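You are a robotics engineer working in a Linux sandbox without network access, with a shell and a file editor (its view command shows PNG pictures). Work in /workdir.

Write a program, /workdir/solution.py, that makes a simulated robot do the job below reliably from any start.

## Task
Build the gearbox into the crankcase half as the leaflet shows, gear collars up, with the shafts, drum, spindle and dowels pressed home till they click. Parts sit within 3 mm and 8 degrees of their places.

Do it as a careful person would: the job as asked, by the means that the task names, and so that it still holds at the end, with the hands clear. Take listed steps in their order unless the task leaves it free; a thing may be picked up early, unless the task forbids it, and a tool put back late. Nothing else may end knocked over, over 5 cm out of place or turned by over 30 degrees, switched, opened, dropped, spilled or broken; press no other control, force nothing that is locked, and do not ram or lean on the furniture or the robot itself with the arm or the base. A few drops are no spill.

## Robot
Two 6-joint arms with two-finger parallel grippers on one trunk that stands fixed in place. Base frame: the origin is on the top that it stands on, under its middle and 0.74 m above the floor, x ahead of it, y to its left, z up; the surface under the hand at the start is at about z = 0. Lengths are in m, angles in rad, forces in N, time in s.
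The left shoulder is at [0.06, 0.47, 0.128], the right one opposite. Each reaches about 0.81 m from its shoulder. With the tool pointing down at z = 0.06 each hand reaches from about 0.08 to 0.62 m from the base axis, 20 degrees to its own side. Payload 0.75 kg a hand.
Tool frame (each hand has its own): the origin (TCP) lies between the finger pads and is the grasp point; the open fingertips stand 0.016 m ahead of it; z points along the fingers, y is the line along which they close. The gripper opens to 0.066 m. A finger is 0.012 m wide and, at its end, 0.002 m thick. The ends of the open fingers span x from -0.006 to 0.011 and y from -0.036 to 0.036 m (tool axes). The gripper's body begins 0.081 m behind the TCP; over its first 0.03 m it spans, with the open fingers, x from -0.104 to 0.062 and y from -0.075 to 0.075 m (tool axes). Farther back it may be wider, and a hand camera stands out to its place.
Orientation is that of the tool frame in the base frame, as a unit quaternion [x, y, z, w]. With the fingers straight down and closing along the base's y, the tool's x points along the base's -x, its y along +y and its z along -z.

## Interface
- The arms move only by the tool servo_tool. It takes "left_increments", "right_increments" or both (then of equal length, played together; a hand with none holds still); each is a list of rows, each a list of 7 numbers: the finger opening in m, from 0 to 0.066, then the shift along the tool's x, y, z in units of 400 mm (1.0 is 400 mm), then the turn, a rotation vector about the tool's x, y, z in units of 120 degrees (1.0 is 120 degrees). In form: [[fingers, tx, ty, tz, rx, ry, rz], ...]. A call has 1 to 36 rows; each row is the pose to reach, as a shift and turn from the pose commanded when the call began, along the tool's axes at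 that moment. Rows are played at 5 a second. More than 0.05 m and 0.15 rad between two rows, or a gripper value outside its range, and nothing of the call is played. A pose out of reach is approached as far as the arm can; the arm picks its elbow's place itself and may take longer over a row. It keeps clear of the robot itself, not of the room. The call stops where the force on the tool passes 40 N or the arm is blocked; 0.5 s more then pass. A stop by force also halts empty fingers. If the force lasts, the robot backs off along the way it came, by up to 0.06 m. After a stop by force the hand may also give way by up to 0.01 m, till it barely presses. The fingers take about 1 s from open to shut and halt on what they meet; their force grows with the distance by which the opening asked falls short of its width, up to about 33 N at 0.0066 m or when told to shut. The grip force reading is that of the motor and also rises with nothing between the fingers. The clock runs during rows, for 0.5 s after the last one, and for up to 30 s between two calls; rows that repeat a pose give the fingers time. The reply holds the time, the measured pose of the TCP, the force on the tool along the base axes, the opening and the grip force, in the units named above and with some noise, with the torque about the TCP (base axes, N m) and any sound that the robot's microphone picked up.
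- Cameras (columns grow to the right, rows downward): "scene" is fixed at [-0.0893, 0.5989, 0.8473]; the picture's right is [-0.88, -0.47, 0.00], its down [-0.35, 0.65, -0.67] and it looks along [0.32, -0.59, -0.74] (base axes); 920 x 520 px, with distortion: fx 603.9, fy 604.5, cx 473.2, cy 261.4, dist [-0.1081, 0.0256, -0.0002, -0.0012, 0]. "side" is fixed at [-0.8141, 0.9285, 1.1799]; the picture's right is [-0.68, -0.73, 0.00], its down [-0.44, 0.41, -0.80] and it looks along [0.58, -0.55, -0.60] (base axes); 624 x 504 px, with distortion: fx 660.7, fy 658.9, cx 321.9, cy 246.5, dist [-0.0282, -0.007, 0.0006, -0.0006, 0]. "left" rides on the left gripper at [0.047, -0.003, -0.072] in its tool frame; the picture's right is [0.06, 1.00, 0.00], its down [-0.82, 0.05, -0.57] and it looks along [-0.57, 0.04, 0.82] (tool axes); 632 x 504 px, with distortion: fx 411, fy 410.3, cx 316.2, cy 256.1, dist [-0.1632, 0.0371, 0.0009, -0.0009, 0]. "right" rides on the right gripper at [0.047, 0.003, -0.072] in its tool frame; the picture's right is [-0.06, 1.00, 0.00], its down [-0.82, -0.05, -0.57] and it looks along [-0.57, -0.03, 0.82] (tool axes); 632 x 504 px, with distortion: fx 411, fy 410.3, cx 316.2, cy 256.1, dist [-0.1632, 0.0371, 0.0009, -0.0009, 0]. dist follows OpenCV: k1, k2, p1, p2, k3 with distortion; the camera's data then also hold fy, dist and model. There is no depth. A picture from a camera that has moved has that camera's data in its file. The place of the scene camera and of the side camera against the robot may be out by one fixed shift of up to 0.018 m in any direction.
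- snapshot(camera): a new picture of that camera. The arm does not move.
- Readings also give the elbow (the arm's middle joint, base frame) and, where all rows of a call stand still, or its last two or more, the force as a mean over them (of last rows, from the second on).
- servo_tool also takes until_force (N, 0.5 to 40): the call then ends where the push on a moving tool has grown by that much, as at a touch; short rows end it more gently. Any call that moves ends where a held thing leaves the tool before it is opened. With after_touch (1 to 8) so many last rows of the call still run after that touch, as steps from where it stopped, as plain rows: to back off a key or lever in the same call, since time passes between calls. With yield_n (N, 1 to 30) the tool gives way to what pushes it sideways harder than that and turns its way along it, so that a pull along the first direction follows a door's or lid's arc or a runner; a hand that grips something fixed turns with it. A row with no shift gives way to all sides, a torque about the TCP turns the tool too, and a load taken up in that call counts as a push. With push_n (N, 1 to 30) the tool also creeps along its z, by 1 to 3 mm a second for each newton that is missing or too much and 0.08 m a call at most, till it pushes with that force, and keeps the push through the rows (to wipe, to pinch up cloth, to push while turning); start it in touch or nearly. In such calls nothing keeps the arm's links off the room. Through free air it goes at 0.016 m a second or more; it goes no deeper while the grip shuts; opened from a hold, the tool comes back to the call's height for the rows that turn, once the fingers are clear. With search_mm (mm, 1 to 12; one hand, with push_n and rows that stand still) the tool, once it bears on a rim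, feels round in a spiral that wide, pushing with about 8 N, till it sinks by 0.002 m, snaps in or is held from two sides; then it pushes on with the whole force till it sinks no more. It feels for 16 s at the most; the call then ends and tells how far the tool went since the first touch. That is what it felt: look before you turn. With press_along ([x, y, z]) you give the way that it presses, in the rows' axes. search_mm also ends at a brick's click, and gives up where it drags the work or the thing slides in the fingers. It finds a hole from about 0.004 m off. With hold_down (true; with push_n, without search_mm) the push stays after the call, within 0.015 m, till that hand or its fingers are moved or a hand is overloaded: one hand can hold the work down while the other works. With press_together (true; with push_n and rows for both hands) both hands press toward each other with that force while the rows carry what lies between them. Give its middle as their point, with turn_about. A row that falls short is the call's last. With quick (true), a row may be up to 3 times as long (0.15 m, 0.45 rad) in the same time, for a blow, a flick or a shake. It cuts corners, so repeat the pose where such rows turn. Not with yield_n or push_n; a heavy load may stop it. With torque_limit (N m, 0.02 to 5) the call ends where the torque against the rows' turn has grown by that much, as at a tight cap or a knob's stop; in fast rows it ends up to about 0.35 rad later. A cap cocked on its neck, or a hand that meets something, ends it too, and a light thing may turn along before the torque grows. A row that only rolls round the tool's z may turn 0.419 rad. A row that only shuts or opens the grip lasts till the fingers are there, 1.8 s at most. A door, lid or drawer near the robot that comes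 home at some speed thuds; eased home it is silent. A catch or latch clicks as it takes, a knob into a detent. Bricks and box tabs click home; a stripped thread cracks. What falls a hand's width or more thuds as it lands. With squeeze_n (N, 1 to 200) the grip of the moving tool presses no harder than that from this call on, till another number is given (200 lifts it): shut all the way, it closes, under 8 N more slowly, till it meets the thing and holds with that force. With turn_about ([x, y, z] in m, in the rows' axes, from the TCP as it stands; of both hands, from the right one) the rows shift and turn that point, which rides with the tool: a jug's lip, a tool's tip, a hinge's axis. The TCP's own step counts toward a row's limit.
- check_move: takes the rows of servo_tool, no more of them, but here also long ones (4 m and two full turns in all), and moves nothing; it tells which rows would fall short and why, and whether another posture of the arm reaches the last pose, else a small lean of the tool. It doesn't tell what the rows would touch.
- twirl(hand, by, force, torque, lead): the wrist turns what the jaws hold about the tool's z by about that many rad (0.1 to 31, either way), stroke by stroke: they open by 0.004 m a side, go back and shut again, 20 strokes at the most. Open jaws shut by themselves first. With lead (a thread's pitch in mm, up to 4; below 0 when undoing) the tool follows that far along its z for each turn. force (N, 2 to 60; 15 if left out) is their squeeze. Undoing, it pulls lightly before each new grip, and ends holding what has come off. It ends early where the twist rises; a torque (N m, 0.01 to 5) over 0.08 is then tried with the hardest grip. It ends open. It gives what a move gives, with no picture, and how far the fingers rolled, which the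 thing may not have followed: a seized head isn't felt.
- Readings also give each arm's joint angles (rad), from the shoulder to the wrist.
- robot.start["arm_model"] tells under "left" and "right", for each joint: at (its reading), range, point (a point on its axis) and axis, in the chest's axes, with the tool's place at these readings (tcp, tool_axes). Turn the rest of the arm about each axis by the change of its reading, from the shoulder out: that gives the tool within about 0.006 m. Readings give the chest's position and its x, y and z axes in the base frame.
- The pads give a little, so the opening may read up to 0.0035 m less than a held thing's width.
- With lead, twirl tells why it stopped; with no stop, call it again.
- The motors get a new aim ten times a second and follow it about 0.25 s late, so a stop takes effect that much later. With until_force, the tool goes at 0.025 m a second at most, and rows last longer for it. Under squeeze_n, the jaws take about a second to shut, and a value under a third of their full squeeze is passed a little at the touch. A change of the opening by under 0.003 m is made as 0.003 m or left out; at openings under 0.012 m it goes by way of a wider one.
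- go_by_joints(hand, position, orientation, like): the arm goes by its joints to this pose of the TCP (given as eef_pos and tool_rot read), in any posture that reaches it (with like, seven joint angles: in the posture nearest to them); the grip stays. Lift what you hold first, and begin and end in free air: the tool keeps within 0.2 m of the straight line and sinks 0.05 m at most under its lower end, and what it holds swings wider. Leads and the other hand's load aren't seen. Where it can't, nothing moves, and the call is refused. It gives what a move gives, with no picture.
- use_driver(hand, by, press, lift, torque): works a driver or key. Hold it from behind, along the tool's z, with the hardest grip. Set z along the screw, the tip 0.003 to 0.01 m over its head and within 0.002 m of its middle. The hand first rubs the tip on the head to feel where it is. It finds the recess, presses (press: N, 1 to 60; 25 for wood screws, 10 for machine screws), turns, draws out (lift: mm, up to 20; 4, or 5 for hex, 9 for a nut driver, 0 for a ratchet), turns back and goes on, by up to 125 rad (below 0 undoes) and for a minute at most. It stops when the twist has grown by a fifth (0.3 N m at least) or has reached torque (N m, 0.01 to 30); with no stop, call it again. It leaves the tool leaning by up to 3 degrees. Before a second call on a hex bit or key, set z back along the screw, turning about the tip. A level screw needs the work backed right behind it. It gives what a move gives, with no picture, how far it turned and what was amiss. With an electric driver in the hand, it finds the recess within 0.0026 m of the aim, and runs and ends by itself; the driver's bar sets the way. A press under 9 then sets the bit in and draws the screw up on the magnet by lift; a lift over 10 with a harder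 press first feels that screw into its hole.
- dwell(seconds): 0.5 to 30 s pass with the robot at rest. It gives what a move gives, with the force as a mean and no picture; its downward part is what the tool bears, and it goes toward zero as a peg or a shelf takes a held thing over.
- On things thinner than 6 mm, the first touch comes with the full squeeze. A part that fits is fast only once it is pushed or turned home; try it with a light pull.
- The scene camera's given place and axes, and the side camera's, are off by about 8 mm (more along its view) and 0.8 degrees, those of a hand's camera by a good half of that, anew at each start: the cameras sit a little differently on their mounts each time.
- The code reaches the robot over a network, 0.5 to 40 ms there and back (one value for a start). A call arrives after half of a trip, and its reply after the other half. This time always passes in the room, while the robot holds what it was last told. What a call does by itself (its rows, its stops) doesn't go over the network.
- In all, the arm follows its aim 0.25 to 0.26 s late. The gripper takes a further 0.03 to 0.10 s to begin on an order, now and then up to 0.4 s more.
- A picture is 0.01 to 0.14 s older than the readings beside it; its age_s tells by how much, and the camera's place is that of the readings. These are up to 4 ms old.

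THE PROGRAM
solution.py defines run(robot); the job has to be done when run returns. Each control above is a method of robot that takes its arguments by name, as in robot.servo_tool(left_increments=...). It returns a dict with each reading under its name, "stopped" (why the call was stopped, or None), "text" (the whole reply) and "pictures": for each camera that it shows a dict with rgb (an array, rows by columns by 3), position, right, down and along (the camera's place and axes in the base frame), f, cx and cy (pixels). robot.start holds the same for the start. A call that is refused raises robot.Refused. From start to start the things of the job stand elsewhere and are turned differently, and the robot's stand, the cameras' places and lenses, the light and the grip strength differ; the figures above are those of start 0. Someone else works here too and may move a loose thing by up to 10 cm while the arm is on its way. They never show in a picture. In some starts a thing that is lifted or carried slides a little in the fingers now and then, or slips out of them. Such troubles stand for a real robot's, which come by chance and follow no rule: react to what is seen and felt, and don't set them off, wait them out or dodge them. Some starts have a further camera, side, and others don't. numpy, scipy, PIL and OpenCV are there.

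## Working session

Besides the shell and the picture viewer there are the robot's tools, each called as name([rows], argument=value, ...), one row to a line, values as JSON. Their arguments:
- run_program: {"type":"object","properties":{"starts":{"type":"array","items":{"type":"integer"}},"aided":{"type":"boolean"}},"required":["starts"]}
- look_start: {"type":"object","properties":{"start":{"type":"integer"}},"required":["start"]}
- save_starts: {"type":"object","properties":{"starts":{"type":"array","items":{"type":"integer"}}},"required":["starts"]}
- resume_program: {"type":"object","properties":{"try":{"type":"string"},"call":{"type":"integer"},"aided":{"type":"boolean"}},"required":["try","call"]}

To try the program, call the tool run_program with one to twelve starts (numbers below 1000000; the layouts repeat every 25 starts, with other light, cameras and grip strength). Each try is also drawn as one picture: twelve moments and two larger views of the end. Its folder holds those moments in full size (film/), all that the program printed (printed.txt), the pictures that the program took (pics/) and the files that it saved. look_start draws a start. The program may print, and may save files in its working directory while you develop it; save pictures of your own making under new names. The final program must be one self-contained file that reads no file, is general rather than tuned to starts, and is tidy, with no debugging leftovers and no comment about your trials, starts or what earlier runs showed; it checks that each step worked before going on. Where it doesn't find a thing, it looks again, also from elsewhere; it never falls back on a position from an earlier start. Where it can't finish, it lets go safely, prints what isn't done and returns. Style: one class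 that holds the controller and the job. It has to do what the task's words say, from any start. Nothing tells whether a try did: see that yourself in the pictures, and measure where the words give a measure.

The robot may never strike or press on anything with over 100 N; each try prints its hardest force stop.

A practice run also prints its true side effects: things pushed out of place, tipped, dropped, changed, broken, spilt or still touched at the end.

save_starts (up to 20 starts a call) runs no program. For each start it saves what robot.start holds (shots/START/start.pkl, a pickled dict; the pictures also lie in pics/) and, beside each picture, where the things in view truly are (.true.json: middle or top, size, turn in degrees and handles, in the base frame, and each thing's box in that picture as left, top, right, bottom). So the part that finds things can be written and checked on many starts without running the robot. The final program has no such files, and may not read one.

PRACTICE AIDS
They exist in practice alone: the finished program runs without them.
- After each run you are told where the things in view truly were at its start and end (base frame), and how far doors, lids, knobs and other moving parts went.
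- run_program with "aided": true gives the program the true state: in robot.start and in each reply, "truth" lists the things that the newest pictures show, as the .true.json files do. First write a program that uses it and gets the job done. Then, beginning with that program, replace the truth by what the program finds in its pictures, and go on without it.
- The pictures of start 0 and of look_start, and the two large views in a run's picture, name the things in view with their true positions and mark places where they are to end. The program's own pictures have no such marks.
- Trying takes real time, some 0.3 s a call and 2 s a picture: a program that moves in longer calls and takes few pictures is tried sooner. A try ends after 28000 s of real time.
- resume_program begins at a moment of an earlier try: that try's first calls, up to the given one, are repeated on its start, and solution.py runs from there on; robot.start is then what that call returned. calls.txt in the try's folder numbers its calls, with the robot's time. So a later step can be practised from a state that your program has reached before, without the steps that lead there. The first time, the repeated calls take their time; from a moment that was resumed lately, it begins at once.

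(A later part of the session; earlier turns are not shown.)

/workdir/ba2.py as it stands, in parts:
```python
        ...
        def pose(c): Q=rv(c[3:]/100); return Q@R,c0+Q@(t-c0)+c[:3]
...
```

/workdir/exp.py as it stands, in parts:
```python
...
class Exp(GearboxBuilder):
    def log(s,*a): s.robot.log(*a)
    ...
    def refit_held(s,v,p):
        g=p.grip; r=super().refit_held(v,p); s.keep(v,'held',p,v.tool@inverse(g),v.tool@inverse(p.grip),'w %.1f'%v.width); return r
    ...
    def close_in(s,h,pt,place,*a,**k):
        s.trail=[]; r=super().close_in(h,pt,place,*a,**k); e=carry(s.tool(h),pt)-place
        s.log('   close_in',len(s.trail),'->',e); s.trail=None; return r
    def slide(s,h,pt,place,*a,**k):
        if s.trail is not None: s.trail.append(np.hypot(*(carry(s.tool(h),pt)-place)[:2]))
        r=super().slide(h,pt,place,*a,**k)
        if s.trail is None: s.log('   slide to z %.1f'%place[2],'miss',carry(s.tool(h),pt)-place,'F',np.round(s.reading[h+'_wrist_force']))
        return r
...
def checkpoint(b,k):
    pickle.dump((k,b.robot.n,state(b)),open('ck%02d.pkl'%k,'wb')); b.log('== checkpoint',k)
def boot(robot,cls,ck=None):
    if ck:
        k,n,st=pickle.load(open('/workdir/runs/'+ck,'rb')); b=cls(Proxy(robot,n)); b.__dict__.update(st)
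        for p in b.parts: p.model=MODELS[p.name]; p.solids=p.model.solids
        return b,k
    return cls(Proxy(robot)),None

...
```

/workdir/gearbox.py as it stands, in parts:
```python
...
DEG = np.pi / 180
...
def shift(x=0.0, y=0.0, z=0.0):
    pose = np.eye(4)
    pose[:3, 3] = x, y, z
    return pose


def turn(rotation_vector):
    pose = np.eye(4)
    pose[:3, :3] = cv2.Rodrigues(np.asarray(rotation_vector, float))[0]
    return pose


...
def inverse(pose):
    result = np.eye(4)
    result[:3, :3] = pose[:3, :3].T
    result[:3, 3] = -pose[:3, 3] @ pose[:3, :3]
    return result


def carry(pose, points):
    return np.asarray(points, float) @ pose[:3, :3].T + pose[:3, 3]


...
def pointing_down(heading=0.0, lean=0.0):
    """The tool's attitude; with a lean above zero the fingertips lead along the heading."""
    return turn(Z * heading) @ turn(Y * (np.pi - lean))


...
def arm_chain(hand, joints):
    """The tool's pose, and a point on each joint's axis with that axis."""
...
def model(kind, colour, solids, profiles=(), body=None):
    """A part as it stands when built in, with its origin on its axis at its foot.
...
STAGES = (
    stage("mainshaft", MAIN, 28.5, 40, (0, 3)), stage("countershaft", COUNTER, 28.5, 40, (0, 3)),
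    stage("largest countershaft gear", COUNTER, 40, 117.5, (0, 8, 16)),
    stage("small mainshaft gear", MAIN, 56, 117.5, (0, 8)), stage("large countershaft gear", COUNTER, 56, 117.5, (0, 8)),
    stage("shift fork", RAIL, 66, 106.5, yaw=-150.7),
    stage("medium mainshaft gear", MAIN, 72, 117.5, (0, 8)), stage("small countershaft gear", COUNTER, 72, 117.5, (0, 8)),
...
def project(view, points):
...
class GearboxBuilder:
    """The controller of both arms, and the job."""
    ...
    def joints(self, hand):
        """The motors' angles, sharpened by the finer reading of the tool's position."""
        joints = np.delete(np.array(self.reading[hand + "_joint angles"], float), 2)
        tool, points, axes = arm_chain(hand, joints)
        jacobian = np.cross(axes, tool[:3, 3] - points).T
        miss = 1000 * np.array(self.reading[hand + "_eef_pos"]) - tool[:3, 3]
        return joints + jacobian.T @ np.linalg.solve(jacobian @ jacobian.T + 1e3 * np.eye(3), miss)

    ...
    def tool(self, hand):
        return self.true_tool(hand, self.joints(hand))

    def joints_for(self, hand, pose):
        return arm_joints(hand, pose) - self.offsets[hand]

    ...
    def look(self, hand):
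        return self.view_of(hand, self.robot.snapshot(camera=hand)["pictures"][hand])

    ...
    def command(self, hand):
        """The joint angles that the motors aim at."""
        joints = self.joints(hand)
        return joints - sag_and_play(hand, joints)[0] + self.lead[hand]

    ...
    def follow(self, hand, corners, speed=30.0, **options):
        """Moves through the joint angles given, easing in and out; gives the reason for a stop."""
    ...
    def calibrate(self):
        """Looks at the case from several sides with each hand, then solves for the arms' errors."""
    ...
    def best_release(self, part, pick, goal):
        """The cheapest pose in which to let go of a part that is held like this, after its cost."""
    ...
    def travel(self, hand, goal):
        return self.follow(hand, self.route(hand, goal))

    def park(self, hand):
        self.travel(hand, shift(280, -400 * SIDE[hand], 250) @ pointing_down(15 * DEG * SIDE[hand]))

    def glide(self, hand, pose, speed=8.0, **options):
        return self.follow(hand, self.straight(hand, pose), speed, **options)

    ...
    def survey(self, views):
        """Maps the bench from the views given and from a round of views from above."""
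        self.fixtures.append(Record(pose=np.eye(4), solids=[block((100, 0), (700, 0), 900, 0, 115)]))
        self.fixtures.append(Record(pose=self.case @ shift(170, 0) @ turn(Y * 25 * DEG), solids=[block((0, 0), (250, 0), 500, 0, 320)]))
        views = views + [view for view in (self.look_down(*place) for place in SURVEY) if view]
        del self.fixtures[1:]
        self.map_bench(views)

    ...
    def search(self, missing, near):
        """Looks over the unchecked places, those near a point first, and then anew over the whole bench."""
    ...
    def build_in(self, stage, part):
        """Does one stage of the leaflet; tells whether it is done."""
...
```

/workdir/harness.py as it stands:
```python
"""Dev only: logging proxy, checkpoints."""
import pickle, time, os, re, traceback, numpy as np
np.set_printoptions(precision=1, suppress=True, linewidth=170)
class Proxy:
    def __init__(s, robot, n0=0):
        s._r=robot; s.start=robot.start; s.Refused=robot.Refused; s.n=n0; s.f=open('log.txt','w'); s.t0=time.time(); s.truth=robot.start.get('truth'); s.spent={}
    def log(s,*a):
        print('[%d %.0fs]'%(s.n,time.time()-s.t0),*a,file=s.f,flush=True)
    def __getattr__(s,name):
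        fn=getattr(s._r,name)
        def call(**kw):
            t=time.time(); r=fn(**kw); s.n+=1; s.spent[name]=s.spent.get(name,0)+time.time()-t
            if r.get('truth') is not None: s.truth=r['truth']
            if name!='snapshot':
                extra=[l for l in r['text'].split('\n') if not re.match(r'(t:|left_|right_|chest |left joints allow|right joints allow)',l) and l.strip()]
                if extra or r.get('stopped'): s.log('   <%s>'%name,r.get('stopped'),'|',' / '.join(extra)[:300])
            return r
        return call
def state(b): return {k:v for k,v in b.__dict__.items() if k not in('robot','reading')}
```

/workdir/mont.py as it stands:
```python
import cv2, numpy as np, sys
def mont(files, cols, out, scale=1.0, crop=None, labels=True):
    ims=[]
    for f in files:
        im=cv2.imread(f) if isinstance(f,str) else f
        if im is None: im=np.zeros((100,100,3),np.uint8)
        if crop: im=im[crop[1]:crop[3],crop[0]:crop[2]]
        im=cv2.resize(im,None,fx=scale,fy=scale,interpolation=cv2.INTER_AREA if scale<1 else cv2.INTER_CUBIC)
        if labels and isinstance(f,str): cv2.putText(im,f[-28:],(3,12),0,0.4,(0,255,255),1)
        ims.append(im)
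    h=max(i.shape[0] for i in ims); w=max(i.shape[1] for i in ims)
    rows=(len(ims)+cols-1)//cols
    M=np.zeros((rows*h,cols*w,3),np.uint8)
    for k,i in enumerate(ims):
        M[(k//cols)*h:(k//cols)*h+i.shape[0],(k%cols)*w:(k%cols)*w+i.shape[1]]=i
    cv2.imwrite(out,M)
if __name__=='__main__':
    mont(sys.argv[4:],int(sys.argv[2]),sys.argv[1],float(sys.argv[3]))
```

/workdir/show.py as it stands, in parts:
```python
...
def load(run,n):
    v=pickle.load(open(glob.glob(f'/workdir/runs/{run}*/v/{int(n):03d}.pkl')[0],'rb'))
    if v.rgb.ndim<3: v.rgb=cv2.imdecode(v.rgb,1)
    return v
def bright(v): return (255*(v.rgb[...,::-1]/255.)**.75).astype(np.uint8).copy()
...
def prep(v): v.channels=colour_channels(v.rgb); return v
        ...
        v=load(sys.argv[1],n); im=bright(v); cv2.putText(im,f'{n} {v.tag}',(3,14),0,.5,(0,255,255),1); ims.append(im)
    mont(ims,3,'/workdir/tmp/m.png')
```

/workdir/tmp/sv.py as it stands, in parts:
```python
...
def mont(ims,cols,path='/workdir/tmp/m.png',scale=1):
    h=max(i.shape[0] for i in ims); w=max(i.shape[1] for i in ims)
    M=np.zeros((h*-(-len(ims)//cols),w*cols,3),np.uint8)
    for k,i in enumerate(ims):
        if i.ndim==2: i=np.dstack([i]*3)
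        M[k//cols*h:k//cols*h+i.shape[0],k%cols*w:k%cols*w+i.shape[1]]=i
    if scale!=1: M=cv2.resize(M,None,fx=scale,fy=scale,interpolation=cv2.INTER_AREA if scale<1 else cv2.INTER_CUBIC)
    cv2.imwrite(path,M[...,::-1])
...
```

```bash
cd /workdir; grep -A200 DOWEL runs/029_start82/log.txt | cut -c1-170 | grep -v "close_in\|checkpoint\|fingers [1-9]"| head -100; echo; grep -A200 DOWEL runs/029_start7/log.txt | cut -c1-170 | grep -v "checkpoint\|fingers [1-9]"| head -40
```

```text
[61 78s] DOWEL 0 [243.3  40.3   5. ] up [-0.9  0.5  0. ] hole 1
[61 82s] plan case dowel [232.9  46.3   5. ] cost 9.9 right (150, -5) to [428.7 -96.3  45.1] 4s
[64 89s]    rest moved [-0.7 -0.2 -0.4] rot [ 0.2 -0.  -2.4] tilt 90.0 found 0.48  
[66 91s]    rest moved [ 0.6  0.1 -1.6] rot [-0.1 -0.   0.7] tilt 90.0 found 0.64  
[70 92s]    fingers 0 -> 8.5 tool moved [ 1.   1.8 -0.1]
[72 94s]    held moved [-1.1  0.1 -2.9] rot [-0.  -7.3  0.1] tilt 82.8 found 0.38  w 8.5
[74 98s]    held moved [-0.5  0.2  0. ] rot [-0.1 -1.3  0.2] tilt 1.2 found 0.41  w 8.5
[76 99s]    held moved [-0.3  0.3  0.8] rot [ 0.  -0.7 -0.1] tilt 1.3 found 0.45  w 8.5
[76 99s]    drift [ 0.6 -0.5 -0.5] 0.46
[80 101s]    slide to z 53.5 miss [0.6 0.2 3. ] F [ 1. -1.  5.]
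[81 102s]    slide to z 47.0 miss [0.8 0.6 9.3] F [-2. -4. 12.]
[84 104s]    held moved [ 1.6 -3.1 -7.7] rot [-0.   4.6 -0.2] tilt 4.4 found 0.50  w 8.5
[84 104s]    drift [0.1 0.1 0.3] 0.50
[88 106s]    slide to z 54.3 miss [ 1.1 -0.2  0.6] F [-1. -0.  3.]
[89 106s]    slide to z 47.4 miss [ 0.4 -0.3  1.2] F [ 2. -0.  1.]
[92 108s]    drift [ 0.1 -0.1  0.5] 0.58
[92 108s]    seat moved [-0.1 -0.1  1.1] rot [ 0.   0.1 -0.1] tilt 0.1 found 0.27  OK
[95 112s]    drift [ 0.   0.2 -0.2] 0.54
[99 114s]    slide to z 68.8 miss [ 0.3 -1.  -0.9] F [1. 2. 3.]
[100 114s]    push [ 50.  -97.4  60.8] F [-0.  0.  2.]
[101 115s]    push [ 49.2 -98.3  55.6] F [-2. -3. 18.]
[103 115s] RESULT False
[103 115s] DOWEL 1 [ 293.1 -373.     5. ] up [-1. -0. -0.] hole 0
[103 123s] plan case dowel [ 281.1 -373.3    5. ] cost 18.6 right (-178, -5) to [326.7  69.7  45.1] 8s
[105 127s]    rest moved [-0.1 -0.2 -0.8] rot [ 0.2 -0.  -2.2] tilt 90.0 found 0.55  
[107 129s]    rest moved [-0.2  0.2 -0.9] rot [ 0.1  0.  -0.7] tilt 90.0 found 0.60  
[111 130s]    fingers 0 -> 8.5 tool moved [ 0.2 -0.8 -0.1]
[113 132s]    held moved [-0.4 -0.5 -1.1] rot [-0.1 -2.5  0.2] tilt 87.0 found 0.66  w 8.5
[116 139s]    held moved [ 0.6  0.5 -0.4] rot [-0. -5.  0.] tilt 4.7 found 0.72  w 8.5
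[118 140s]    held moved [-0.3 -0.1 -0. ] rot [ 0.  -0.7 -0. ] tilt 1.1 found 0.71  w 8.5
[118 141s]    drift [ 0.5  0.6 -0.3] 0.56
[125 145s]    slide to z 53.7 miss [-0.4 -0.1  1.1] F [-0. -8.  4.]
[126 145s]    slide to z 48.7 miss [1.6 1.5 1.8] F [-2. -4.  4.]
[129 147s]    drift [ 0.2 -0.4 -0.1] 0.40
[129 147s]    seat moved [-0.3  0.3  1.3] rot [ 0.1  0.  -0.3] tilt 0.3 found 0.49  OK
[132 152s]    drift [-0.1 -0.3 -0.1] 0.58
[136 154s]    slide to z 69.0 miss [0.3 1.1 3.9] F [ 2.  3. 10.]
[137 155s]    push [-50.3  71.3  72.3] F [-1. -2.  9.]
[138 155s]    <servo_tool> None | heard: snap
[138 155s]    push [-50.   71.2  70.9] F [ 1. -1. 21.]
[140 157s] RESULT True

[62 79s] DOWEL 0 [223.1  53.3   5. ] up [ 0.9 -0.5 -0. ] hole 0
[62 85s] plan case dowel [233.5  47.4   5. ] cost 6.8 left (-30, -15) to [327.4  70.4  44.9] 6s
[65 91s]    rest moved [0. 0. 0.] rot [-0. -0.  0.] tilt 90.0 found 0.00  MISSING
[69 94s] look_down 234.0 48.0 250 left missing ['shift drum', 'case dowel']
[69 98s] plan case dowel [213.5 -11.2   5. ] cost 7.4 left (-28, -15) to [327.4  70.4  44.9] 3s
[71 100s]    rest moved [-0.4 -1.5 -0.8] rot [ 0.6  0.  -2.4] tilt 90.0 found 0.48  
[73 102s]    rest moved [ 0.3  0.4 -1.1] rot [-0.2 -0.   0.9] tilt 90.0 found 0.58  
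[76 103s]    close_in 3 -> [-0.1  0.2  1. ]
[77 104s]    fingers 0 -> 8.6 tool moved [ 0.   0.1 -0.1]
[79 105s]    held moved [-0.3 -0.5 -0.8] rot [ 0.1 -2.  -0.2] tilt 88.5 found 0.66  w 8.6
[81 109s]    held moved [ 0.  -0.6 -0.3] rot [ 0.  -0.4 -0. ] tilt 0.4 found 0.79  w 8.6
[83 110s]    held moved [-0.  -0.1  0. ] rot [ 0. -0. -0.] tilt 0.2 found 0.80  w 8.6
[83 111s]    drift [ 0.3 -0.4  0.1] 0.51
[86 112s]    close_in 3 -> [-0.3  0.3  0.9]
[87 112s]    slide to z 54.1 miss [-0.3 -0.6  1.7] F [-3.  4.  6.]
[88 113s]    slide to z 47.0 miss [-0.3 -2.8  8.3] F [-6.  4. 11.]
[91 115s]    held moved [-0.   0.2  0. ] rot [ 0.   0.  -0.1] tilt 0.1 found 0.79  w 8.6
[91 115s]    drift [ 0.1 -0.2  0.1] 0.50
[99 118s]    close_in 8 -> [ 0.2 -0.4  0.8]
[100 119s]    slide to z 54.1 miss [ 0.7 -0.9  1.7] F [0. 0. 4.]
[101 120s]    slide to z 47.0 miss [ 1.7 -2.4  8.8] F [-3.  3. 11.]
[104 122s]    held moved [0. 0. 0.] rot [ 0. -0. -0.] tilt 0.8 found 0.79  w 8.6
[104 122s]    drift [ 0.4 -0.7  0.4] 0.52
[108 124s]    close_in 4 -> [-0.4 -0.  -0.2]
[109 124s]    slide to z 54.4 miss [ 0.6 -0.4  1.5] F [-5.  3.  4.]
[110 125s]    slide to z 47.3 miss [ 3.1 -2.   8.6] F [0. 1. 8.]
[113 127s]    held moved [-0.  0.  0.] rot [ 0. -0. -0.] tilt 0.6 found 0.79  w 8.6
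[113 128s]    drift [ 0.5 -0.4  0.1] 0.52
[121 132s]    close_in 8 -> [-0.1 -1.3  1.5]
[122 133s]    slide to z 54.1 miss [-0.3 -1.2  1.6] F [ 0. -1.  4.]
[123 133s]    slide to z 47.0 miss [ 0.2 -2.7  7.7] F [-1. -2.  9.]
[126 136s]    held moved [-0. -0.  0.] rot [ 0. -0. -0.] tilt 0.1 found 0.80  w 8.6
[126 136s]    drift [ 0.1 -0.3  0.3] 0.51
[133 140s]    close_in 7 -> [-0.   0.5  0.5]
[134 141s]    slide to z 54.3 miss [ 0.3 -1.8  1.6] F [-4.  3.  2.]
[135 142s]    slide to z 47.1 miss [ 0.2 -3.   8.7] F [-4.  4.  9.]
[138 144s]    held moved [0. 0. 0.] rot [ 0. -0. -0.] tilt 0.1 found 0.80  w 8.6
[138 145s]    drift [-0.1 -0.3  0.4] 0.50
[144 148s]    close_in 6 -> [-0.5 -0.3 -0. ]
[145 149s]    slide to z 54.4 miss [ 1.5 -0.5  1.2] F [-2.  0.  3.]
```

```bash
cd /workdir; python - <<'E'
from show import *
ims=[]
for run,n in (('029_start82',66),('029_start82',107),('029_start82',113),('029_start82',116),('029_start82',129),('029_start7',73),('029_start7',79),('029_start7',83),('026_start7',795),('026_start7',802),('026_start7',815),('026_start7',827)):
    v=prep(load(run,n)); c=project(v,carry(v.fitted,[0,0,12])); f=project(v,carry(v.fitted,[0,0,0])); t=project(v,carry(v.fitted,[0,0,24]))
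    sc=min(5,330/ (np.linalg.norm(f-t)+50)); size=400
    M=np.array([[sc,0,size/2-c[0]*sc],[0,sc,size/2-c[1]*sc]]); im=cv2.warpAffine(bright(v),M,(size,size),flags=cv2.INTER_CUBIC)
    cv2.circle(im,tuple((f*sc+M[:,2]).astype(int)),2,(0,0,255),-1)
    cv2.putText(im,f'{run} {n}',(3,14),0,.45,(0,255,255),1); ims.append(im)
mont(ims,4,'/workdir/tmp/m.png')
E
```

```text
(no output)
```

View /workdir/tmp/m.png

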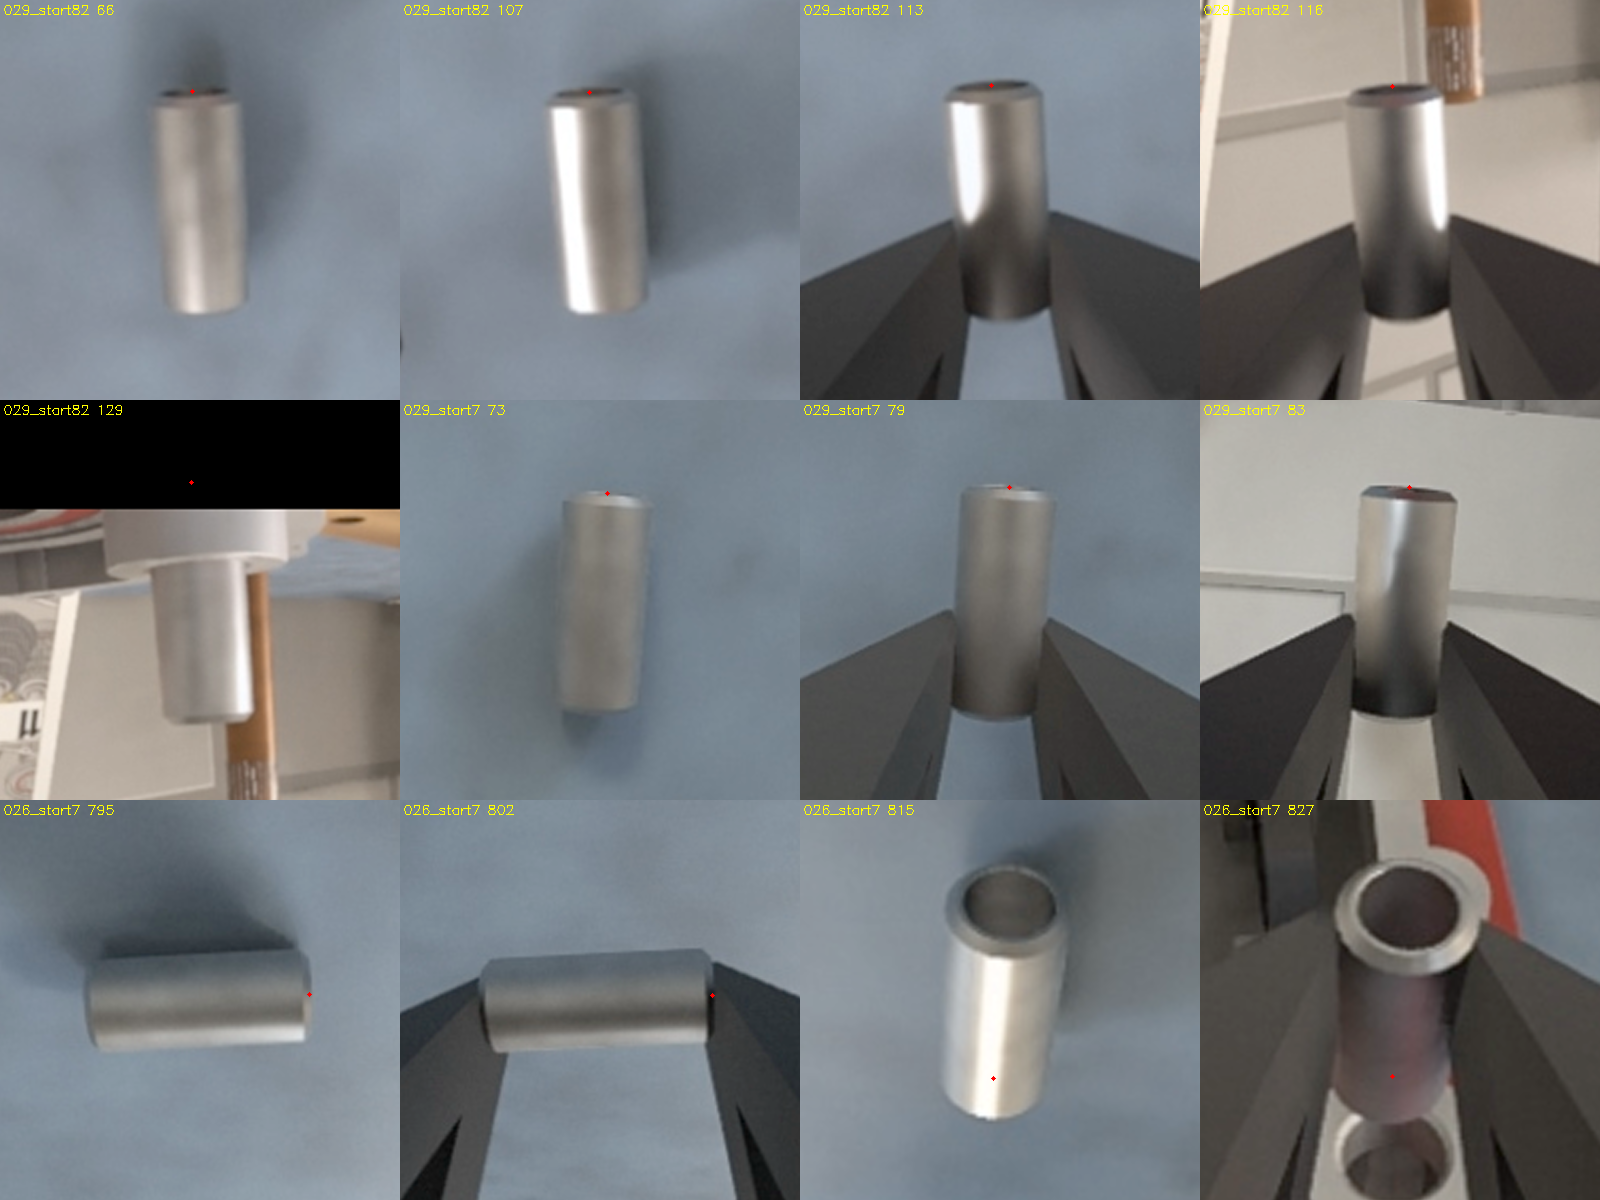

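```bash
cd /workdir
cat > solution.py <<'E'
import sys; sys.path.insert(0,'/workdir')
from exp import *
class D(Exp):
    def plan(s,part,poses,goal):
        if part.model.kind=='dowel' and goal.entry is not None and len(poses)>1:
            poses=[p for p in poses if (p[:3,2]@part.up)>0]
        return super().plan(part,poses,goal)
    def lay_down(s,part,plan):
        before=plan.pose[:3,2]@part.up
        super().lay_down(part,plan); part.up=part.pose[:3,2]*np.sign(before)
    def insert(self, part, plan):
        hand, goal = plan.hand, plan.goal
        _, release = self.best_release(part, plan, goal)
        hover = shift(z=goal.entry + 3 - release[2, 3]) @ release
        self.travel(hand, shift(z=32) @ hover @ part.grip)
        self.refit_held(self.look(hand), part)
        for _ in range(3):
            self.glide(hand, shift(z=12) @ hover @ part.grip, 5)
            view = self.look(hand)
            self.refit_held(view, part)
            drift = self.drift(view, hover[:3, 3])
            foot, place = inverse(part.grip)[:3, 3], hover[:3, 3] + drift
            self.close_in(hand, foot, place)
            down=-self.tool(hand)[2,:3]; t=self.reading['t']
            self.reading=self.robot.servo_tool(**{hand+'_increments':[[0.]*7]*3},push_n=10,search_mm=4,press_along=down.tolist()); self.lead[hand]=np.zeros(6)
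            self.log('   felt',carry(self.tool(hand),foot)-place+3*Z,'F',self.reading[hand+'_wrist_force'],'dt',self.reading['t']-t)
            self.reading=self.robot.dwell(seconds=1)
            self.log('   then',carry(self.tool(hand),foot)-place+3*Z,'F',self.reading[hand+'_wrist_force'])
            self.refit_held(self.look(hand), part)
            height = carry(self.tool(hand), inverse(part.grip)[:3, 3])[2]
            if height < goal.entry - 3:
                part.drop = 5
                return goal.pose
            self.glide(hand, shift(z=goal.entry + 22 - height) @ self.tool(hand), 6)
        return None
def run(robot):
    v=(int(os.getcwd().split('start')[-1])//25)%4
    b,k=boot(robot,D)
    try:
        b.survey(b.calibrate()); b.log('case',b.case[:3,3])
        b.search(lambda: any(p.pose is None for p in b.parts[17:]),b.case[:3,3]*[1,1,0]); checkpoint(b,0)
        ps=sorted(b.parts[17:],key=lambda p:-p.pose[1,3])
        for p in ps:
            a=p.pose[:3,2]; p.up=a*np.sign(a@[1,.3,0])*(1 if v<2 else -1)
            if p.up@a<0: p.pose=p.pose@shift(z=24)@turn(X*np.pi); p.find.readings={p.name:(2,p.pose)}
        for i,p in enumerate(ps):
            hole=(i+v)%2
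            b.log('DOWEL',i,p.pose[:3,3],'up',p.up,'hole',hole)
            up=p.up; r=b.build_in(STAGES[17+hole],p); b.log('RESULT',r); print(i,up.round(2),hole,r,p.built)
            if b.held: break
    except Exception: b.log(traceback.format_exc())
E
```

```text
(no output)
```

run_program(starts=[7,32,57,82], aided=true)

```text
start 7: the program ran to its end; ended at 293 s after 144 calls; force stops 0; side effects: none; picture: runs/030_start7/film.png
truly, at the start (base frame, m): largest countershaft gear middle [0.228, -0.274, 0.008], turned -101.0 degrees; large countershaft gear middle [0.328, -0.31, 0.008], turned -46.0 degrees; small countershaft gear middle [0.211, -0.154, 0.008], turned -91.0 degrees; smallest countershaft gear middle [0.349, -0.214, 0.007], turned 118.0 degrees; small mainshaft gear middle [0.349, 0.237, 0.008], turned 74.0 degrees; medium mainshaft gear middle [0.595, 0.254, 0.008], turned 15.0 degrees; large mainshaft gear middle [0.262, 0.139, 0.007], turned -82.0 degrees; kick pinion middle [0.319, 0.343, 0.005], turned -36.0 degrees; shift fork middle [0.075, 0.166, 0.008], turned 20.0 degrees; shift fork middle [0.516, -0.056, 0.008], turned 15.0 degrees; thrust washer middle [0.47, -0.249, 0.025], turned -59.0 degrees; thrust washer middle [0.498, -0.297, 0.025], turned -59.0 degrees; oil strainer middle [0.463, -0.328, 0.033], turned -59.0 degrees; mainshaft middle [0.468, 0.335, 0.051], turned -100.0 degrees; countershaft middle [0.46, 0.286, 0.051], turned -100.0 degrees; shift drum middle [0.285, 0.26, 0.015], turned 55.0 degrees
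truly, at the end (base frame, m): largest countershaft gear middle [0.228, -0.274, 0.008], turned -101.0 degrees; large countershaft gear middle [0.328, -0.31, 0.008], turned -46.0 degrees; small countershaft gear middle [0.211, -0.154, 0.008], turned -91.0 degrees; smallest countershaft gear middle [0.349, -0.214, 0.007], turned 118.0 degrees; small mainshaft gear middle [0.349, 0.237, 0.008], turned 74.0 degrees; medium mainshaft gear middle [0.595, 0.254, 0.008], turned 15.0 degrees; large mainshaft gear middle [0.262, 0.139, 0.007], turned -82.0 degrees; kick pinion middle [0.319, 0.343, 0.005], turned -36.0 degrees; shift fork middle [0.075, 0.166, 0.008], turned 20.0 degrees; shift fork middle [0.516, -0.056, 0.008], turned 15.0 degrees; thrust washer middle [0.47, -0.249, 0.025], turned -59.0 degrees; thrust washer middle [0.498, -0.297, 0.025], turned -59.0 degrees; oil strainer middle [0.463, -0.328, 0.033], turned -59.0 degrees; mainshaft middle [0.468, 0.335, 0.051], turned -100.0 degrees; countershaft middle [0.46, 0.286, 0.051], turned -100.0 degrees; shift drum middle [0.285, 0.26, 0.015], turned 55.0 degrees
0 [ 0.9 -0.5 -0. ] 0 False True
1 [1. 0. 0.] 1 False True

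start 32: the program ran to its end; ended at 281 s after 135 calls; force stops 1, the hardest at 40 N; side effects: none; picture: runs/030_start32/film.png
truly, at the start (base frame, m): largest countershaft gear middle [0.228, -0.274, 0.008], turned -101.0 degrees; large countershaft gear middle [0.328, -0.31, 0.008], turned -46.0 degrees; small countershaft gear middle [0.211, -0.154, 0.008], turned -91.0 degrees; smallest countershaft gear middle [0.349, -0.214, 0.007], turned 118.0 degrees; small mainshaft gear middle [0.349, 0.237, 0.008], turned 74.0 degrees; medium mainshaft gear middle [0.595, 0.254, 0.008], turned 16.0 degrees; large mainshaft gear middle [0.262, 0.139, 0.007], turned -82.0 degrees; kick pinion middle [0.318, 0.343, 0.005], turned -36.0 degrees; shift fork middle [0.075, 0.166, 0.008], turned 20.0 degrees; shift fork middle [0.516, -0.056, 0.008], turned 15.0 degrees; thrust washer middle [0.47, -0.249, 0.025], turned -59.0 degrees; thrust washer middle [0.499, -0.297, 0.025], turned -59.0 degrees; oil strainer middle [0.463, -0.327, 0.033], turned -59.0 degrees; mainshaft middle [0.468, 0.335, 0.051], turned -100.0 degrees; countershaft middle [0.46, 0.286, 0.051], turned -100.0 degrees; shift drum middle [0.285, 0.26, 0.015], turned 55.0 degrees
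truly, at the end (base frame, m): largest countershaft gear middle [0.228, -0.274, 0.008], turned -101.0 degrees; large countershaft gear middle [0.328, -0.31, 0.008], turned -46.0 degrees; small countershaft gear middle [0.211, -0.154, 0.008], turned -91.0 degrees; smallest countershaft gear middle [0.349, -0.214, 0.007], turned 118.0 degrees; small mainshaft gear middle [0.349, 0.237, 0.008], turned 74.0 degrees; medium mainshaft gear middle [0.595, 0.254, 0.008], turned 16.0 degrees; large mainshaft gear middle [0.262, 0.139, 0.007], turned -82.0 degrees; kick pinion middle [0.318, 0.343, 0.005], turned -36.0 degrees; shift fork middle [0.075, 0.166, 0.008], turned 20.0 degrees; shift fork middle [0.516, -0.056, 0.008], turned 15.0 degrees; thrust washer middle [0.47, -0.249, 0.025], turned -59.0 degrees; thrust washer middle [0.499, -0.297, 0.025], turned -59.0 degrees; oil strainer middle [0.463, -0.327, 0.033], turned -59.0 degrees; mainshaft middle [0.468, 0.335, 0.051], turned -100.0 degrees; countershaft middle [0.46, 0.286, 0.051], turned -100.0 degrees; shift drum middle [0.285, 0.26, 0.015], turned 55.0 degrees
0 [ 0.9 -0.5 -0. ] 1 False True
1 [1. 0. 0.] 0 False True

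start 57: the program ran to its end; ended at 282 s after 142 calls; force stops 0; side effects: none; picture: runs/030_start57/film.png
truly, at the start (base frame, m): largest countershaft gear middle [0.228, -0.274, 0.008], turned -101.0 degrees; large countershaft gear middle [0.328, -0.31, 0.008], turned -46.0 degrees; small countershaft gear middle [0.211, -0.154, 0.008], turned -91.0 degrees; smallest countershaft gear middle [0.349, -0.214, 0.007], turned 118.0 degrees; small mainshaft gear middle [0.349, 0.237, 0.008], turned 74.0 degrees; medium mainshaft gear middle [0.595, 0.254, 0.008], turned 15.0 degrees; large mainshaft gear middle [0.262, 0.139, 0.007], turned -82.0 degrees; kick pinion middle [0.319, 0.343, 0.005], turned -36.0 degrees; shift fork middle [0.075, 0.166, 0.008], turned 20.0 degrees; shift fork middle [0.516, -0.056, 0.008], turned 15.0 degrees; thrust washer middle [0.47, -0.249, 0.025], turned -59.0 degrees; thrust washer middle [0.498, -0.297, 0.025], turned -59.0 degrees; oil strainer middle [0.463, -0.328, 0.033], turned -59.0 degrees; mainshaft middle [0.468, 0.335, 0.051], turned -100.0 degrees; countershaft middle [0.46, 0.286, 0.051], turned -100.0 degrees; shift drum middle [0.285, 0.26, 0.015], turned 55.0 degrees
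truly, at the end (base frame, m): largest countershaft gear middle [0.228, -0.274, 0.008], turned -101.0 degrees; large countershaft gear middle [0.328, -0.31, 0.008], turned -46.0 degrees; small countershaft gear middle [0.211, -0.154, 0.008], turned -91.0 degrees; smallest countershaft gear middle [0.349, -0.214, 0.007], turned 118.0 degrees; small mainshaft gear middle [0.349, 0.237, 0.008], turned 74.0 degrees; medium mainshaft gear middle [0.595, 0.254, 0.008], turned 15.0 degrees; large mainshaft gear middle [0.262, 0.139, 0.007], turned -82.0 degrees; kick pinion middle [0.319, 0.343, 0.005], turned -36.0 degrees; shift fork middle [0.075, 0.166, 0.008], turned 20.0 degrees; shift fork middle [0.516, -0.056, 0.008], turned 15.0 degrees; thrust washer middle [0.47, -0.249, 0.025], turned -59.0 degrees; thrust washer middle [0.498, -0.297, 0.025], turned -59.0 degrees; oil strainer middle [0.463, -0.328, 0.033], turned -59.0 degrees; mainshaft middle [0.468, 0.335, 0.051], turned -100.0 degrees; countershaft middle [0.46, 0.286, 0.051], turned -100.0 degrees; shift drum middle [0.285, 0.26, 0.015], turned 55.0 degrees
0 [-0.9  0.5  0. ] 0 True True
1 [-1.  -0.1 -0. ] 1 False True

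start 82: the program ran to its end; ended at 349 s after 166 calls; force stops 0; side effects: none; picture: runs/030_start82/film.png
truly, at the start (base frame, m): largest countershaft gear middle [0.228, -0.274, 0.008], turned -101.0 degrees; large countershaft gear middle [0.328, -0.31, 0.008], turned -46.0 degrees; small countershaft gear middle [0.211, -0.154, 0.008], turned -91.0 degrees; smallest countershaft gear middle [0.349, -0.214, 0.007], turned 118.0 degrees; small mainshaft gear middle [0.349, 0.237, 0.008], turned 74.0 degrees; medium mainshaft gear middle [0.595, 0.254, 0.008], turned 16.0 degrees; large mainshaft gear middle [0.262, 0.139, 0.007], turned -82.0 degrees; kick pinion middle [0.318, 0.343, 0.005], turned -36.0 degrees; shift fork middle [0.075, 0.166, 0.008], turned 20.0 degrees; shift fork middle [0.516, -0.056, 0.008], turned 15.0 degrees; thrust washer middle [0.47, -0.249, 0.025], turned -59.0 degrees; thrust washer middle [0.499, -0.297, 0.025], turned -59.0 degrees; oil strainer middle [0.463, -0.327, 0.033], turned -59.0 degrees; mainshaft middle [0.468, 0.335, 0.051], turned -100.0 degrees; countershaft middle [0.46, 0.286, 0.051], turned -100.0 degrees; shift drum middle [0.285, 0.26, 0.015], turned 55.0 degrees
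truly, at the end (base frame, m): largest countershaft gear middle [0.228, -0.274, 0.008], turned -101.0 degrees; large countershaft gear middle [0.328, -0.31, 0.008], turned -46.0 degrees; small countershaft gear middle [0.211, -0.154, 0.008], turned -91.0 degrees; smallest countershaft gear middle [0.349, -0.214, 0.007], turned 118.0 degrees; small mainshaft gear middle [0.349, 0.237, 0.008], turned 74.0 degrees; medium mainshaft gear middle [0.595, 0.254, 0.008], turned 16.0 degrees; large mainshaft gear middle [0.262, 0.139, 0.007], turned -82.0 degrees; kick pinion middle [0.318, 0.343, 0.005], turned -36.0 degrees; shift fork middle [0.075, 0.166, 0.008], turned 20.0 degrees; shift fork middle [0.516, -0.056, 0.008], turned 15.0 degrees; thrust washer middle [0.47, -0.249, 0.025], turned -59.0 degrees; thrust washer middle [0.499, -0.297, 0.025], turned -59.0 degrees; oil strainer middle [0.463, -0.327, 0.033], turned -59.0 degrees; mainshaft middle [0.468, 0.335, 0.051], turned -100.0 degrees; countershaft middle [0.46, 0.286, 0.051], turned -100.0 degrees; shift drum middle [0.285, 0.26, 0.015], turned 55.0 degrees
0 [-0.9  0.5  0. ] 1 True True
1 [-1. -0. -0.] 0 True True
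```

```bash
cd /workdir; for s in 7 32 57 82; do echo "--- $s"; grep -A200 DOWEL runs/030_start$s/log.txt | cut -c1-260 | grep "DOWEL\|plan\|servo\|felt\|then\|seat\|push\|RESULT\|slide"| head -60; done
```

```text
--- 7
[62 90s] DOWEL 0 [222.9  54.    5. ] up [ 0.9 -0.5 -0. ] hole 0
[62 95s] plan case dowel [233.2  47.8   5. ] cost 6.8 left (-31, -15) to [327.   70.5  44.9] 5s
[88 125s]    <servo_tool> None | the left tool went since the first touch: [0.0133, 0.0034, -0.01]
[88 125s]    felt [16.   1.5 -9.2] F [0.7, 0.8, 2.1] dt 16.5
[89 126s]    then [15.8  1.6 -9.5] F [0.8, 0.4, 1.9]
[93 129s]    seat moved [ 0.  -0.   0.2] rot [-0.  0.  0.] tilt 0.0 found 0.13  NOT SEATED
[101 138s]    slide to z 69.2 miss [-0.  -0.3 -0.9] F [ 1. -0.  3.]
[102 138s]    push [-51.5  74.9  62.6] F [ 1. -1.  3.]
[103 139s]    push [-52.   76.2  56.1] F [-3.  3. 19.]
[105 140s] RESULT False
[105 140s] DOWEL 1 [ 269.  -373.5    5. ] up [1. 0. 0.] hole 1
[105 144s] plan case dowel [ 281. -373.    5.] cost 6.5 right (2, -20) to [428.9 -95.5  44.9] 4s
[124 168s]    <servo_tool> stopped in row 3 (right hand): it sank and bears again, or is held from two sides; the commanded pose is now the measured one | the right tool went since the first touch: [-0.0005, -0.0007, -0.0077] / stopped in row 3 (right hand): i
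[124 168s]    felt [-0.3 -0.1 -7.8] F [0.8, 1.0, 0.1] dt 6.800000000000011
[125 169s]    then [-0.3 -0.1 -7.8] F [1.8, 0.9, -0.3]
[129 173s]    seat moved [-0.2 -0.2 -0.1] rot [ 0.1 -0.  -0.2] tilt 0.2 found 0.44  OK
[137 181s]    slide to z 68.8 miss [2.5 2.5 2.5] F [0. 1. 3.]
[138 181s]    push [ 54.5 -91.3  71.2] F [1. 1. 7.]
[139 182s]    push [ 54.3 -91.4  71. ] F [-4. -4. 14.]
[140 183s]    push [ 54.3 -91.4  70.9] F [-2. -2. 18.]
[141 184s]    push [ 54.4 -91.4  71. ] F [ 1.  1. 26.]
[142 185s]    push [ 54.4 -91.4  70.9] F [ 5.  4. 34.]
[144 186s] RESULT False
--- 32
[62 92s] DOWEL 0 [221.4  51.8   5. ] up [ 0.9 -0.5 -0. ] hole 1
[62 97s] plan case dowel [231.9  46.1   5. ] cost 6.6 right (-29, -20) to [428.3 -96.   44.9] 6s
[83 123s]    <servo_tool> stopped in row 3 (right hand): it sank and bears again, or is held from two sides; the commanded pose is now the measured one | the right tool went since the first touch: [-0.0049, 0.0064, -0.0059] / stopped in row 3 (right hand): it 
[83 123s]    felt [-3.9  8.2 -4.6] F [-0.2, -0.1, 0.8] dt 8.700000000000017
[84 124s]    then [-3.9  8.2 -4.6] F [0.3, -1.3, 0.4]
[88 126s]    seat moved [-0.2 -0.1 -0.1] rot [ 0.1 -0.  -0.2] tilt 0.2 found 0.15  NOT SEATED
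[94 131s]    slide to z 68.6 miss [ 1.8 -1.7 -0. ] F [-1. -2.  2.]
[95 132s]    push [ 51.9 -97.6  64.3] F [ 0. -0.  4.]
[96 132s]    push [  50.  -101.6   55.7] F [ 1. -1.  7.]
[98 134s] RESULT False
[98 134s] DOWEL 1 [ 269.4 -373.     5. ] up [1. 0. 0.] hole 0
[98 136s] plan case dowel [ 281.3 -372.7    5. ] cost 7.3 right (2, -30) to [326.4  70.   44.9] 3s
[117 167s]    <servo_tool> None | the right tool went since the first touch: [-0.0001, 0.0007, -0.0018]
[117 167s]    felt [ -2.4   5.9 -10.7] F [-1.2, -2.8, 11.0] dt 19.19999999999999
[118 168s]    then [ -2.4   5.9 -10.7] F [-1.1, -2.4, 9.6]
[122 172s]    seat moved [-0.  -0.   0.3] rot [ 0.1  0.1 -0.1] tilt 0.2 found 0.37  OK
[128 179s]    slide to z 68.9 miss [-0.2  0.8  3.2] F [3. 3. 8.]
[129 180s]    push [-50.6  72.1  72. ] F [2. 3. 9.]
[130 180s]    push [-50.5  71.6  71.8] F [ 0.  0. 15.]
[131 181s]    push [-50.4  72.1  71.7] F [ 1. -0. 26.]
[132 182s]    push [-50.4  71.6  71.7] F [ 1.  1. 30.]
[133 183s]    <servo_tool> stopped in row 4 (right hand): the force on the tool passed its limit at 40 N (the readings are from after the stop); the commanded pose is now the measured one | stops so far: 1, the hardest at 40 N / stopped in row 4 (right hand): 
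[133 183s]    push [-49.2  70.   71.7] F [ 2.  4. 36.]
[134 183s]    <servo_tool> None | stops so far: 1, the hardest at 40 N
[135 184s]    <servo_tool> None | stops so far: 1, the hardest at 40 N
[135 184s] RESULT False
--- 57
[62 87s] DOWEL 0 [242.6  41.2   5. ] up [-0.9  0.5  0. ] hole 0
[62 91s] plan case dowel [232.1  47.    5. ] cost 8.7 left (151, -10) to [325.9  70.2  45. ] 4s
[87 114s]    <servo_tool> stopped in row 3 (left hand): it sank and bears again, or is held from two sides; the commanded pose is now the measured one | the left tool went since the first touch: [0.0013, -0.0004, -0.0082] / stopped in row 3 (left hand): it san
[87 114s]    felt [ 1.3 -2.3 -7.4] F [-0.8, 1.1, 0.1] dt 3.200000000000017
[88 114s]    then [ 1.3 -2.2 -7.3] F [-0.2, 0.2, -1.2]
[92 117s]    seat moved [0.1 0.1 2.1] rot [ 0.   0.1 -0.1] tilt 0.2 found 0.62  OK
[100 125s]    slide to z 69.2 miss [ 0.7 -0.1  2.7] F [ 1. -1.  8.]
[101 126s]    push [-49.3  72.8  71.6] F [ 1. -1.  8.]
[102 127s]    <servo_tool> None | heard: snap
[102 127s]    push [-49.1  73.4  70.2] F [-1.  1. 20.]
[104 129s] RESULT True
[104 129s] DOWEL 1 [ 294.  -372.4    5. ] up [-1. -0. -0.] hole 1
[104 131s] plan case dowel [ 282.1 -373.     5. ] cost 9.2 right (-177, -5) to [427.8 -95.9  45. ] 3s
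[123 153s]    <servo_tool> stopped in row 3 (right hand): it sank and bears again, or is held from two sides; the commanded pose is now the measured one | the right tool went since the first touch: [-0.0054, 0.0075, -0.0061] / stopped in row 3 (right hand): it
[123 153s]    felt [-5.7  7.6 -5.2] F [-4.5, -1.7, 0.3] dt 8.699999999999989
[124 154s]    then [-5.8  7.6 -5.2] F [-4.8, -1.5, 1.5]
[128 157s]    seat moved [-0.5 -0.4  0. ] rot [-0.   0.  -0.4] tilt 0.4 found 0.35  OK
[138 165s]    slide to z 68.7 miss [1.4 1.5 3.4] F [ 2. -0.  3.]
[139 166s]    push [ 51.9 -94.4  67.9] F [-1. -1.  3.]
[140 167s]    push [ 54.3 -99.4  55.9] F [-1. -3. 14.]
[142 169s] RESULT False
--- 82
[61 87s] DOWEL 0 [242.2  40.4   5. ] up [-0.9  0.5  0. ] hole 1
[61 91s] plan case dowel [231.9  46.4   5. ] cost 10.0 right (150, -5) to [428.5 -96.2  45. ] 4s
[83 120s]    <servo_tool> None | the right tool went since the first touch: [-0.0037, -0.003, -0.0016]
[83 120s]    felt [-2.9 -1.7 -1.1] F [16.1, 16.9, 7.6] dt 18.30000000000001
[84 121s]    then [-2.6 -8.5 -1.4] F [8.3, 9.5, 10.0]
[91 132s]    <servo_tool> stopped in row 3 (right hand): it sank and bears again, or is held from two sides; the commanded pose is now the measured one | the right tool went since the first touch: [-0.0037, -0.0006, -0.0063] / stopped in row 3 (right hand): it
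[91 132s]    felt [-4.6  0.1 -6.3] F [-0.7, -0.2, 0.6] dt 14.300000000000011
[92 133s]    then [-4.6  0.1 -6.3] F [-0.2, 0.7, 0.6]
[96 136s]    seat moved [0.2 0.1 2. ] rot [-0.1  0.   0.3] tilt 0.3 found 0.42  OK
[103 143s]    slide to z 68.6 miss [-0.2  0.2  3.1] F [ 2.  2. 10.]
[104 143s]    push [ 51.9 -93.7  71.5] F [ 3.  4. 10.]
[105 144s]    <servo_tool> None | heard: snap
[105 144s]    push [ 50.6 -94.3  70.1] F [-5. -5. 18.]
[107 146s] RESULT True
[107 146s] DOWEL 1 [ 293.  -372.5    5. ] up [-1. -0. -0.] hole 0
[107 153s] plan case dowel [ 281.  -372.9    5. ] cost 11.6 right (92, 20) to [205.7  -9.4   4.9] 8s
[121 170s]    slide to z 5.4 miss [-1.   0.2  0. ] F [1. 2. 3.]
[124 174s] plan case dowel [200.  -20.    4.9] cost 9.4 right (-118, -15) to [326.7  69.9  45. ] 2s
[148 205s]    <servo_tool> stopped in row 3 (right hand): it sank and bears again, or is held from two sides; the commanded pose is now the measured one | the right tool went since the first touch: [0.0014, 0.0017, -0.0074] / stopped in row 3 (right hand): it 
[148 205s]    felt [ 3.   3.6 -6.2] F [-2.0, -2.9, 0.9] dt 12.699999999999989
[149 207s]    then [ 3.   3.5 -6.2] F [-0.5, -2.1, -0.2]
[153 210s]    seat moved [ 0.  -0.1  0. ] rot [ 0.  -0.1  0.1] tilt 0.2 found 0.31  OK
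[161 217s]    slide to z 68.9 miss [1.3 1.4 6.7] F [3. 3. 9.]
[162 218s]    push [-48.8  72.7  75.4] F [1. 1. 9.]
[163 219s]    push [-47.8  72.   74.9] F [ 1. -1. 19.]
[164 219s]    <servo_tool> None | heard: snap
[164 219s]    push [-50.8  70.2  70.5] F [-2. -4. 22.]
[166 221s] RESULT True
```

```bash
cd /workdir
cat > solution.py <<'E'
import sys; sys.path.insert(0,'/workdir')
from exp import *
np.set_printoptions(precision=2)
def run(robot):
    b=GearboxBuilder(Proxy(robot)); log=b.robot.log; h='right'; b.park('left')
    pt=Z*16
    for head,lean in ((60,0),(30,55)):
        T=shift(370,-60,200)@pointing_down(head*DEG,lean*DEG); b.opening[h]=10
        b.follow(h,[b.joints_for(h,shift(z=60)@T)]); b.glide(h,T); log('pose',head,lean,b.joints(h))
        for d,rows in ((2,2),(2,5),(5,2),(5,6)):
            b.glide(h,shift(z=60)@T); b.glide(h,shift(z=40)@T); E=[]
            for k in range(10):
                p=carry(b.tool(h),pt); down=-arm_chain(h,b.command(h))[0][2,:3]
                b.reading=b.robot.servo_tool(right_increments=[[.01,*(down*d*(i+1)/rows/400),0,0,0] for i in range(rows)])
                E.append(carry(b.tool(h),pt)-p)
            log('raw',d,rows,'mean',np.mean(E,0),'sd',np.std(E,0)); log(np.array(E).T)
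        E=[];U=[]
        for k in range(12):
            p=carry(T,pt); b.slide(h,pt,p+Z*3); U.append(carry(b.tool(h),pt)-p-Z*3); b.slide(h,pt,p-Z*2); E.append(carry(b.tool(h),pt)-p+Z*2)
        log('up'); log(np.array(U).T); log('down'); log(np.array(E).T)
        E=[]
        for k in range(8):
            p=carry(b.tool(h),pt); b.reading=b.robot.servo_tool(right_increments=[[.01,0,0,0,0,0,0]]*3); E.append(carry(b.tool(h),pt)-p)
        log('still'); log(np.array(E).T)
E
```

```text
(no output)
```

run_program(starts=[7])

```text
start 7: the program ran to its end; ended at 221 s after 165 calls; force stops 0; side effects: none; picture: runs/031_start7/film.png
truly, at the start (base frame, m): largest countershaft gear middle [0.228, -0.274, 0.008], turned -101.0 degrees; large countershaft gear middle [0.328, -0.31, 0.008], turned -46.0 degrees; small countershaft gear middle [0.211, -0.154, 0.008], turned -91.0 degrees; smallest countershaft gear middle [0.349, -0.214, 0.007], turned 118.0 degrees; small mainshaft gear middle [0.349, 0.237, 0.008], turned 74.0 degrees; medium mainshaft gear middle [0.595, 0.254, 0.008], turned 15.0 degrees; large mainshaft gear middle [0.262, 0.139, 0.007], turned -82.0 degrees; kick pinion middle [0.319, 0.343, 0.005], turned -36.0 degrees; shift fork middle [0.075, 0.166, 0.008], turned 20.0 degrees; shift fork middle [0.516, -0.056, 0.008], turned 15.0 degrees; thrust washer middle [0.47, -0.249, 0.025], turned -59.0 degrees; thrust washer middle [0.498, -0.297, 0.025], turned -59.0 degrees; oil strainer middle [0.463, -0.328, 0.033], turned -59.0 degrees; mainshaft middle [0.468, 0.335, 0.051], turned -100.0 degrees; countershaft middle [0.46, 0.286, 0.051], turned -100.0 degrees; shift drum middle [0.285, 0.26, 0.015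], turned 55.0 degrees
truly, at the end (base frame, m): largest countershaft gear middle [0.228, -0.274, 0.008], turned -101.0 degrees; large countershaft gear middle [0.328, -0.31, 0.008], turned -46.0 degrees; small countershaft gear middle [0.211, -0.154, 0.008], turned -91.0 degrees; smallest countershaft gear middle [0.349, -0.214, 0.007], turned 118.0 degrees; small mainshaft gear middle [0.349, 0.237, 0.008], turned 74.0 degrees; medium mainshaft gear middle [0.595, 0.254, 0.008], turned 15.0 degrees; large mainshaft gear middle [0.262, 0.139, 0.007], turned -82.0 degrees; kick pinion middle [0.319, 0.343, 0.005], turned -36.0 degrees; shift fork middle [0.075, 0.166, 0.008], turned 20.0 degrees; shift fork middle [0.516, -0.056, 0.008], turned 15.0 degrees; thrust washer middle [0.47, -0.249, 0.025], turned -59.0 degrees; thrust washer middle [0.498, -0.297, 0.025], turned -59.0 degrees; oil strainer middle [0.463, -0.328, 0.033], turned -59.0 degrees; mainshaft middle [0.468, 0.335, 0.051], turned -100.0 degrees; countershaft middle [0.46, 0.286, 0.051], turned -100.0 degrees; shift drum middle [0.285, 0.26, 0.015], turned 55.0 degrees
```

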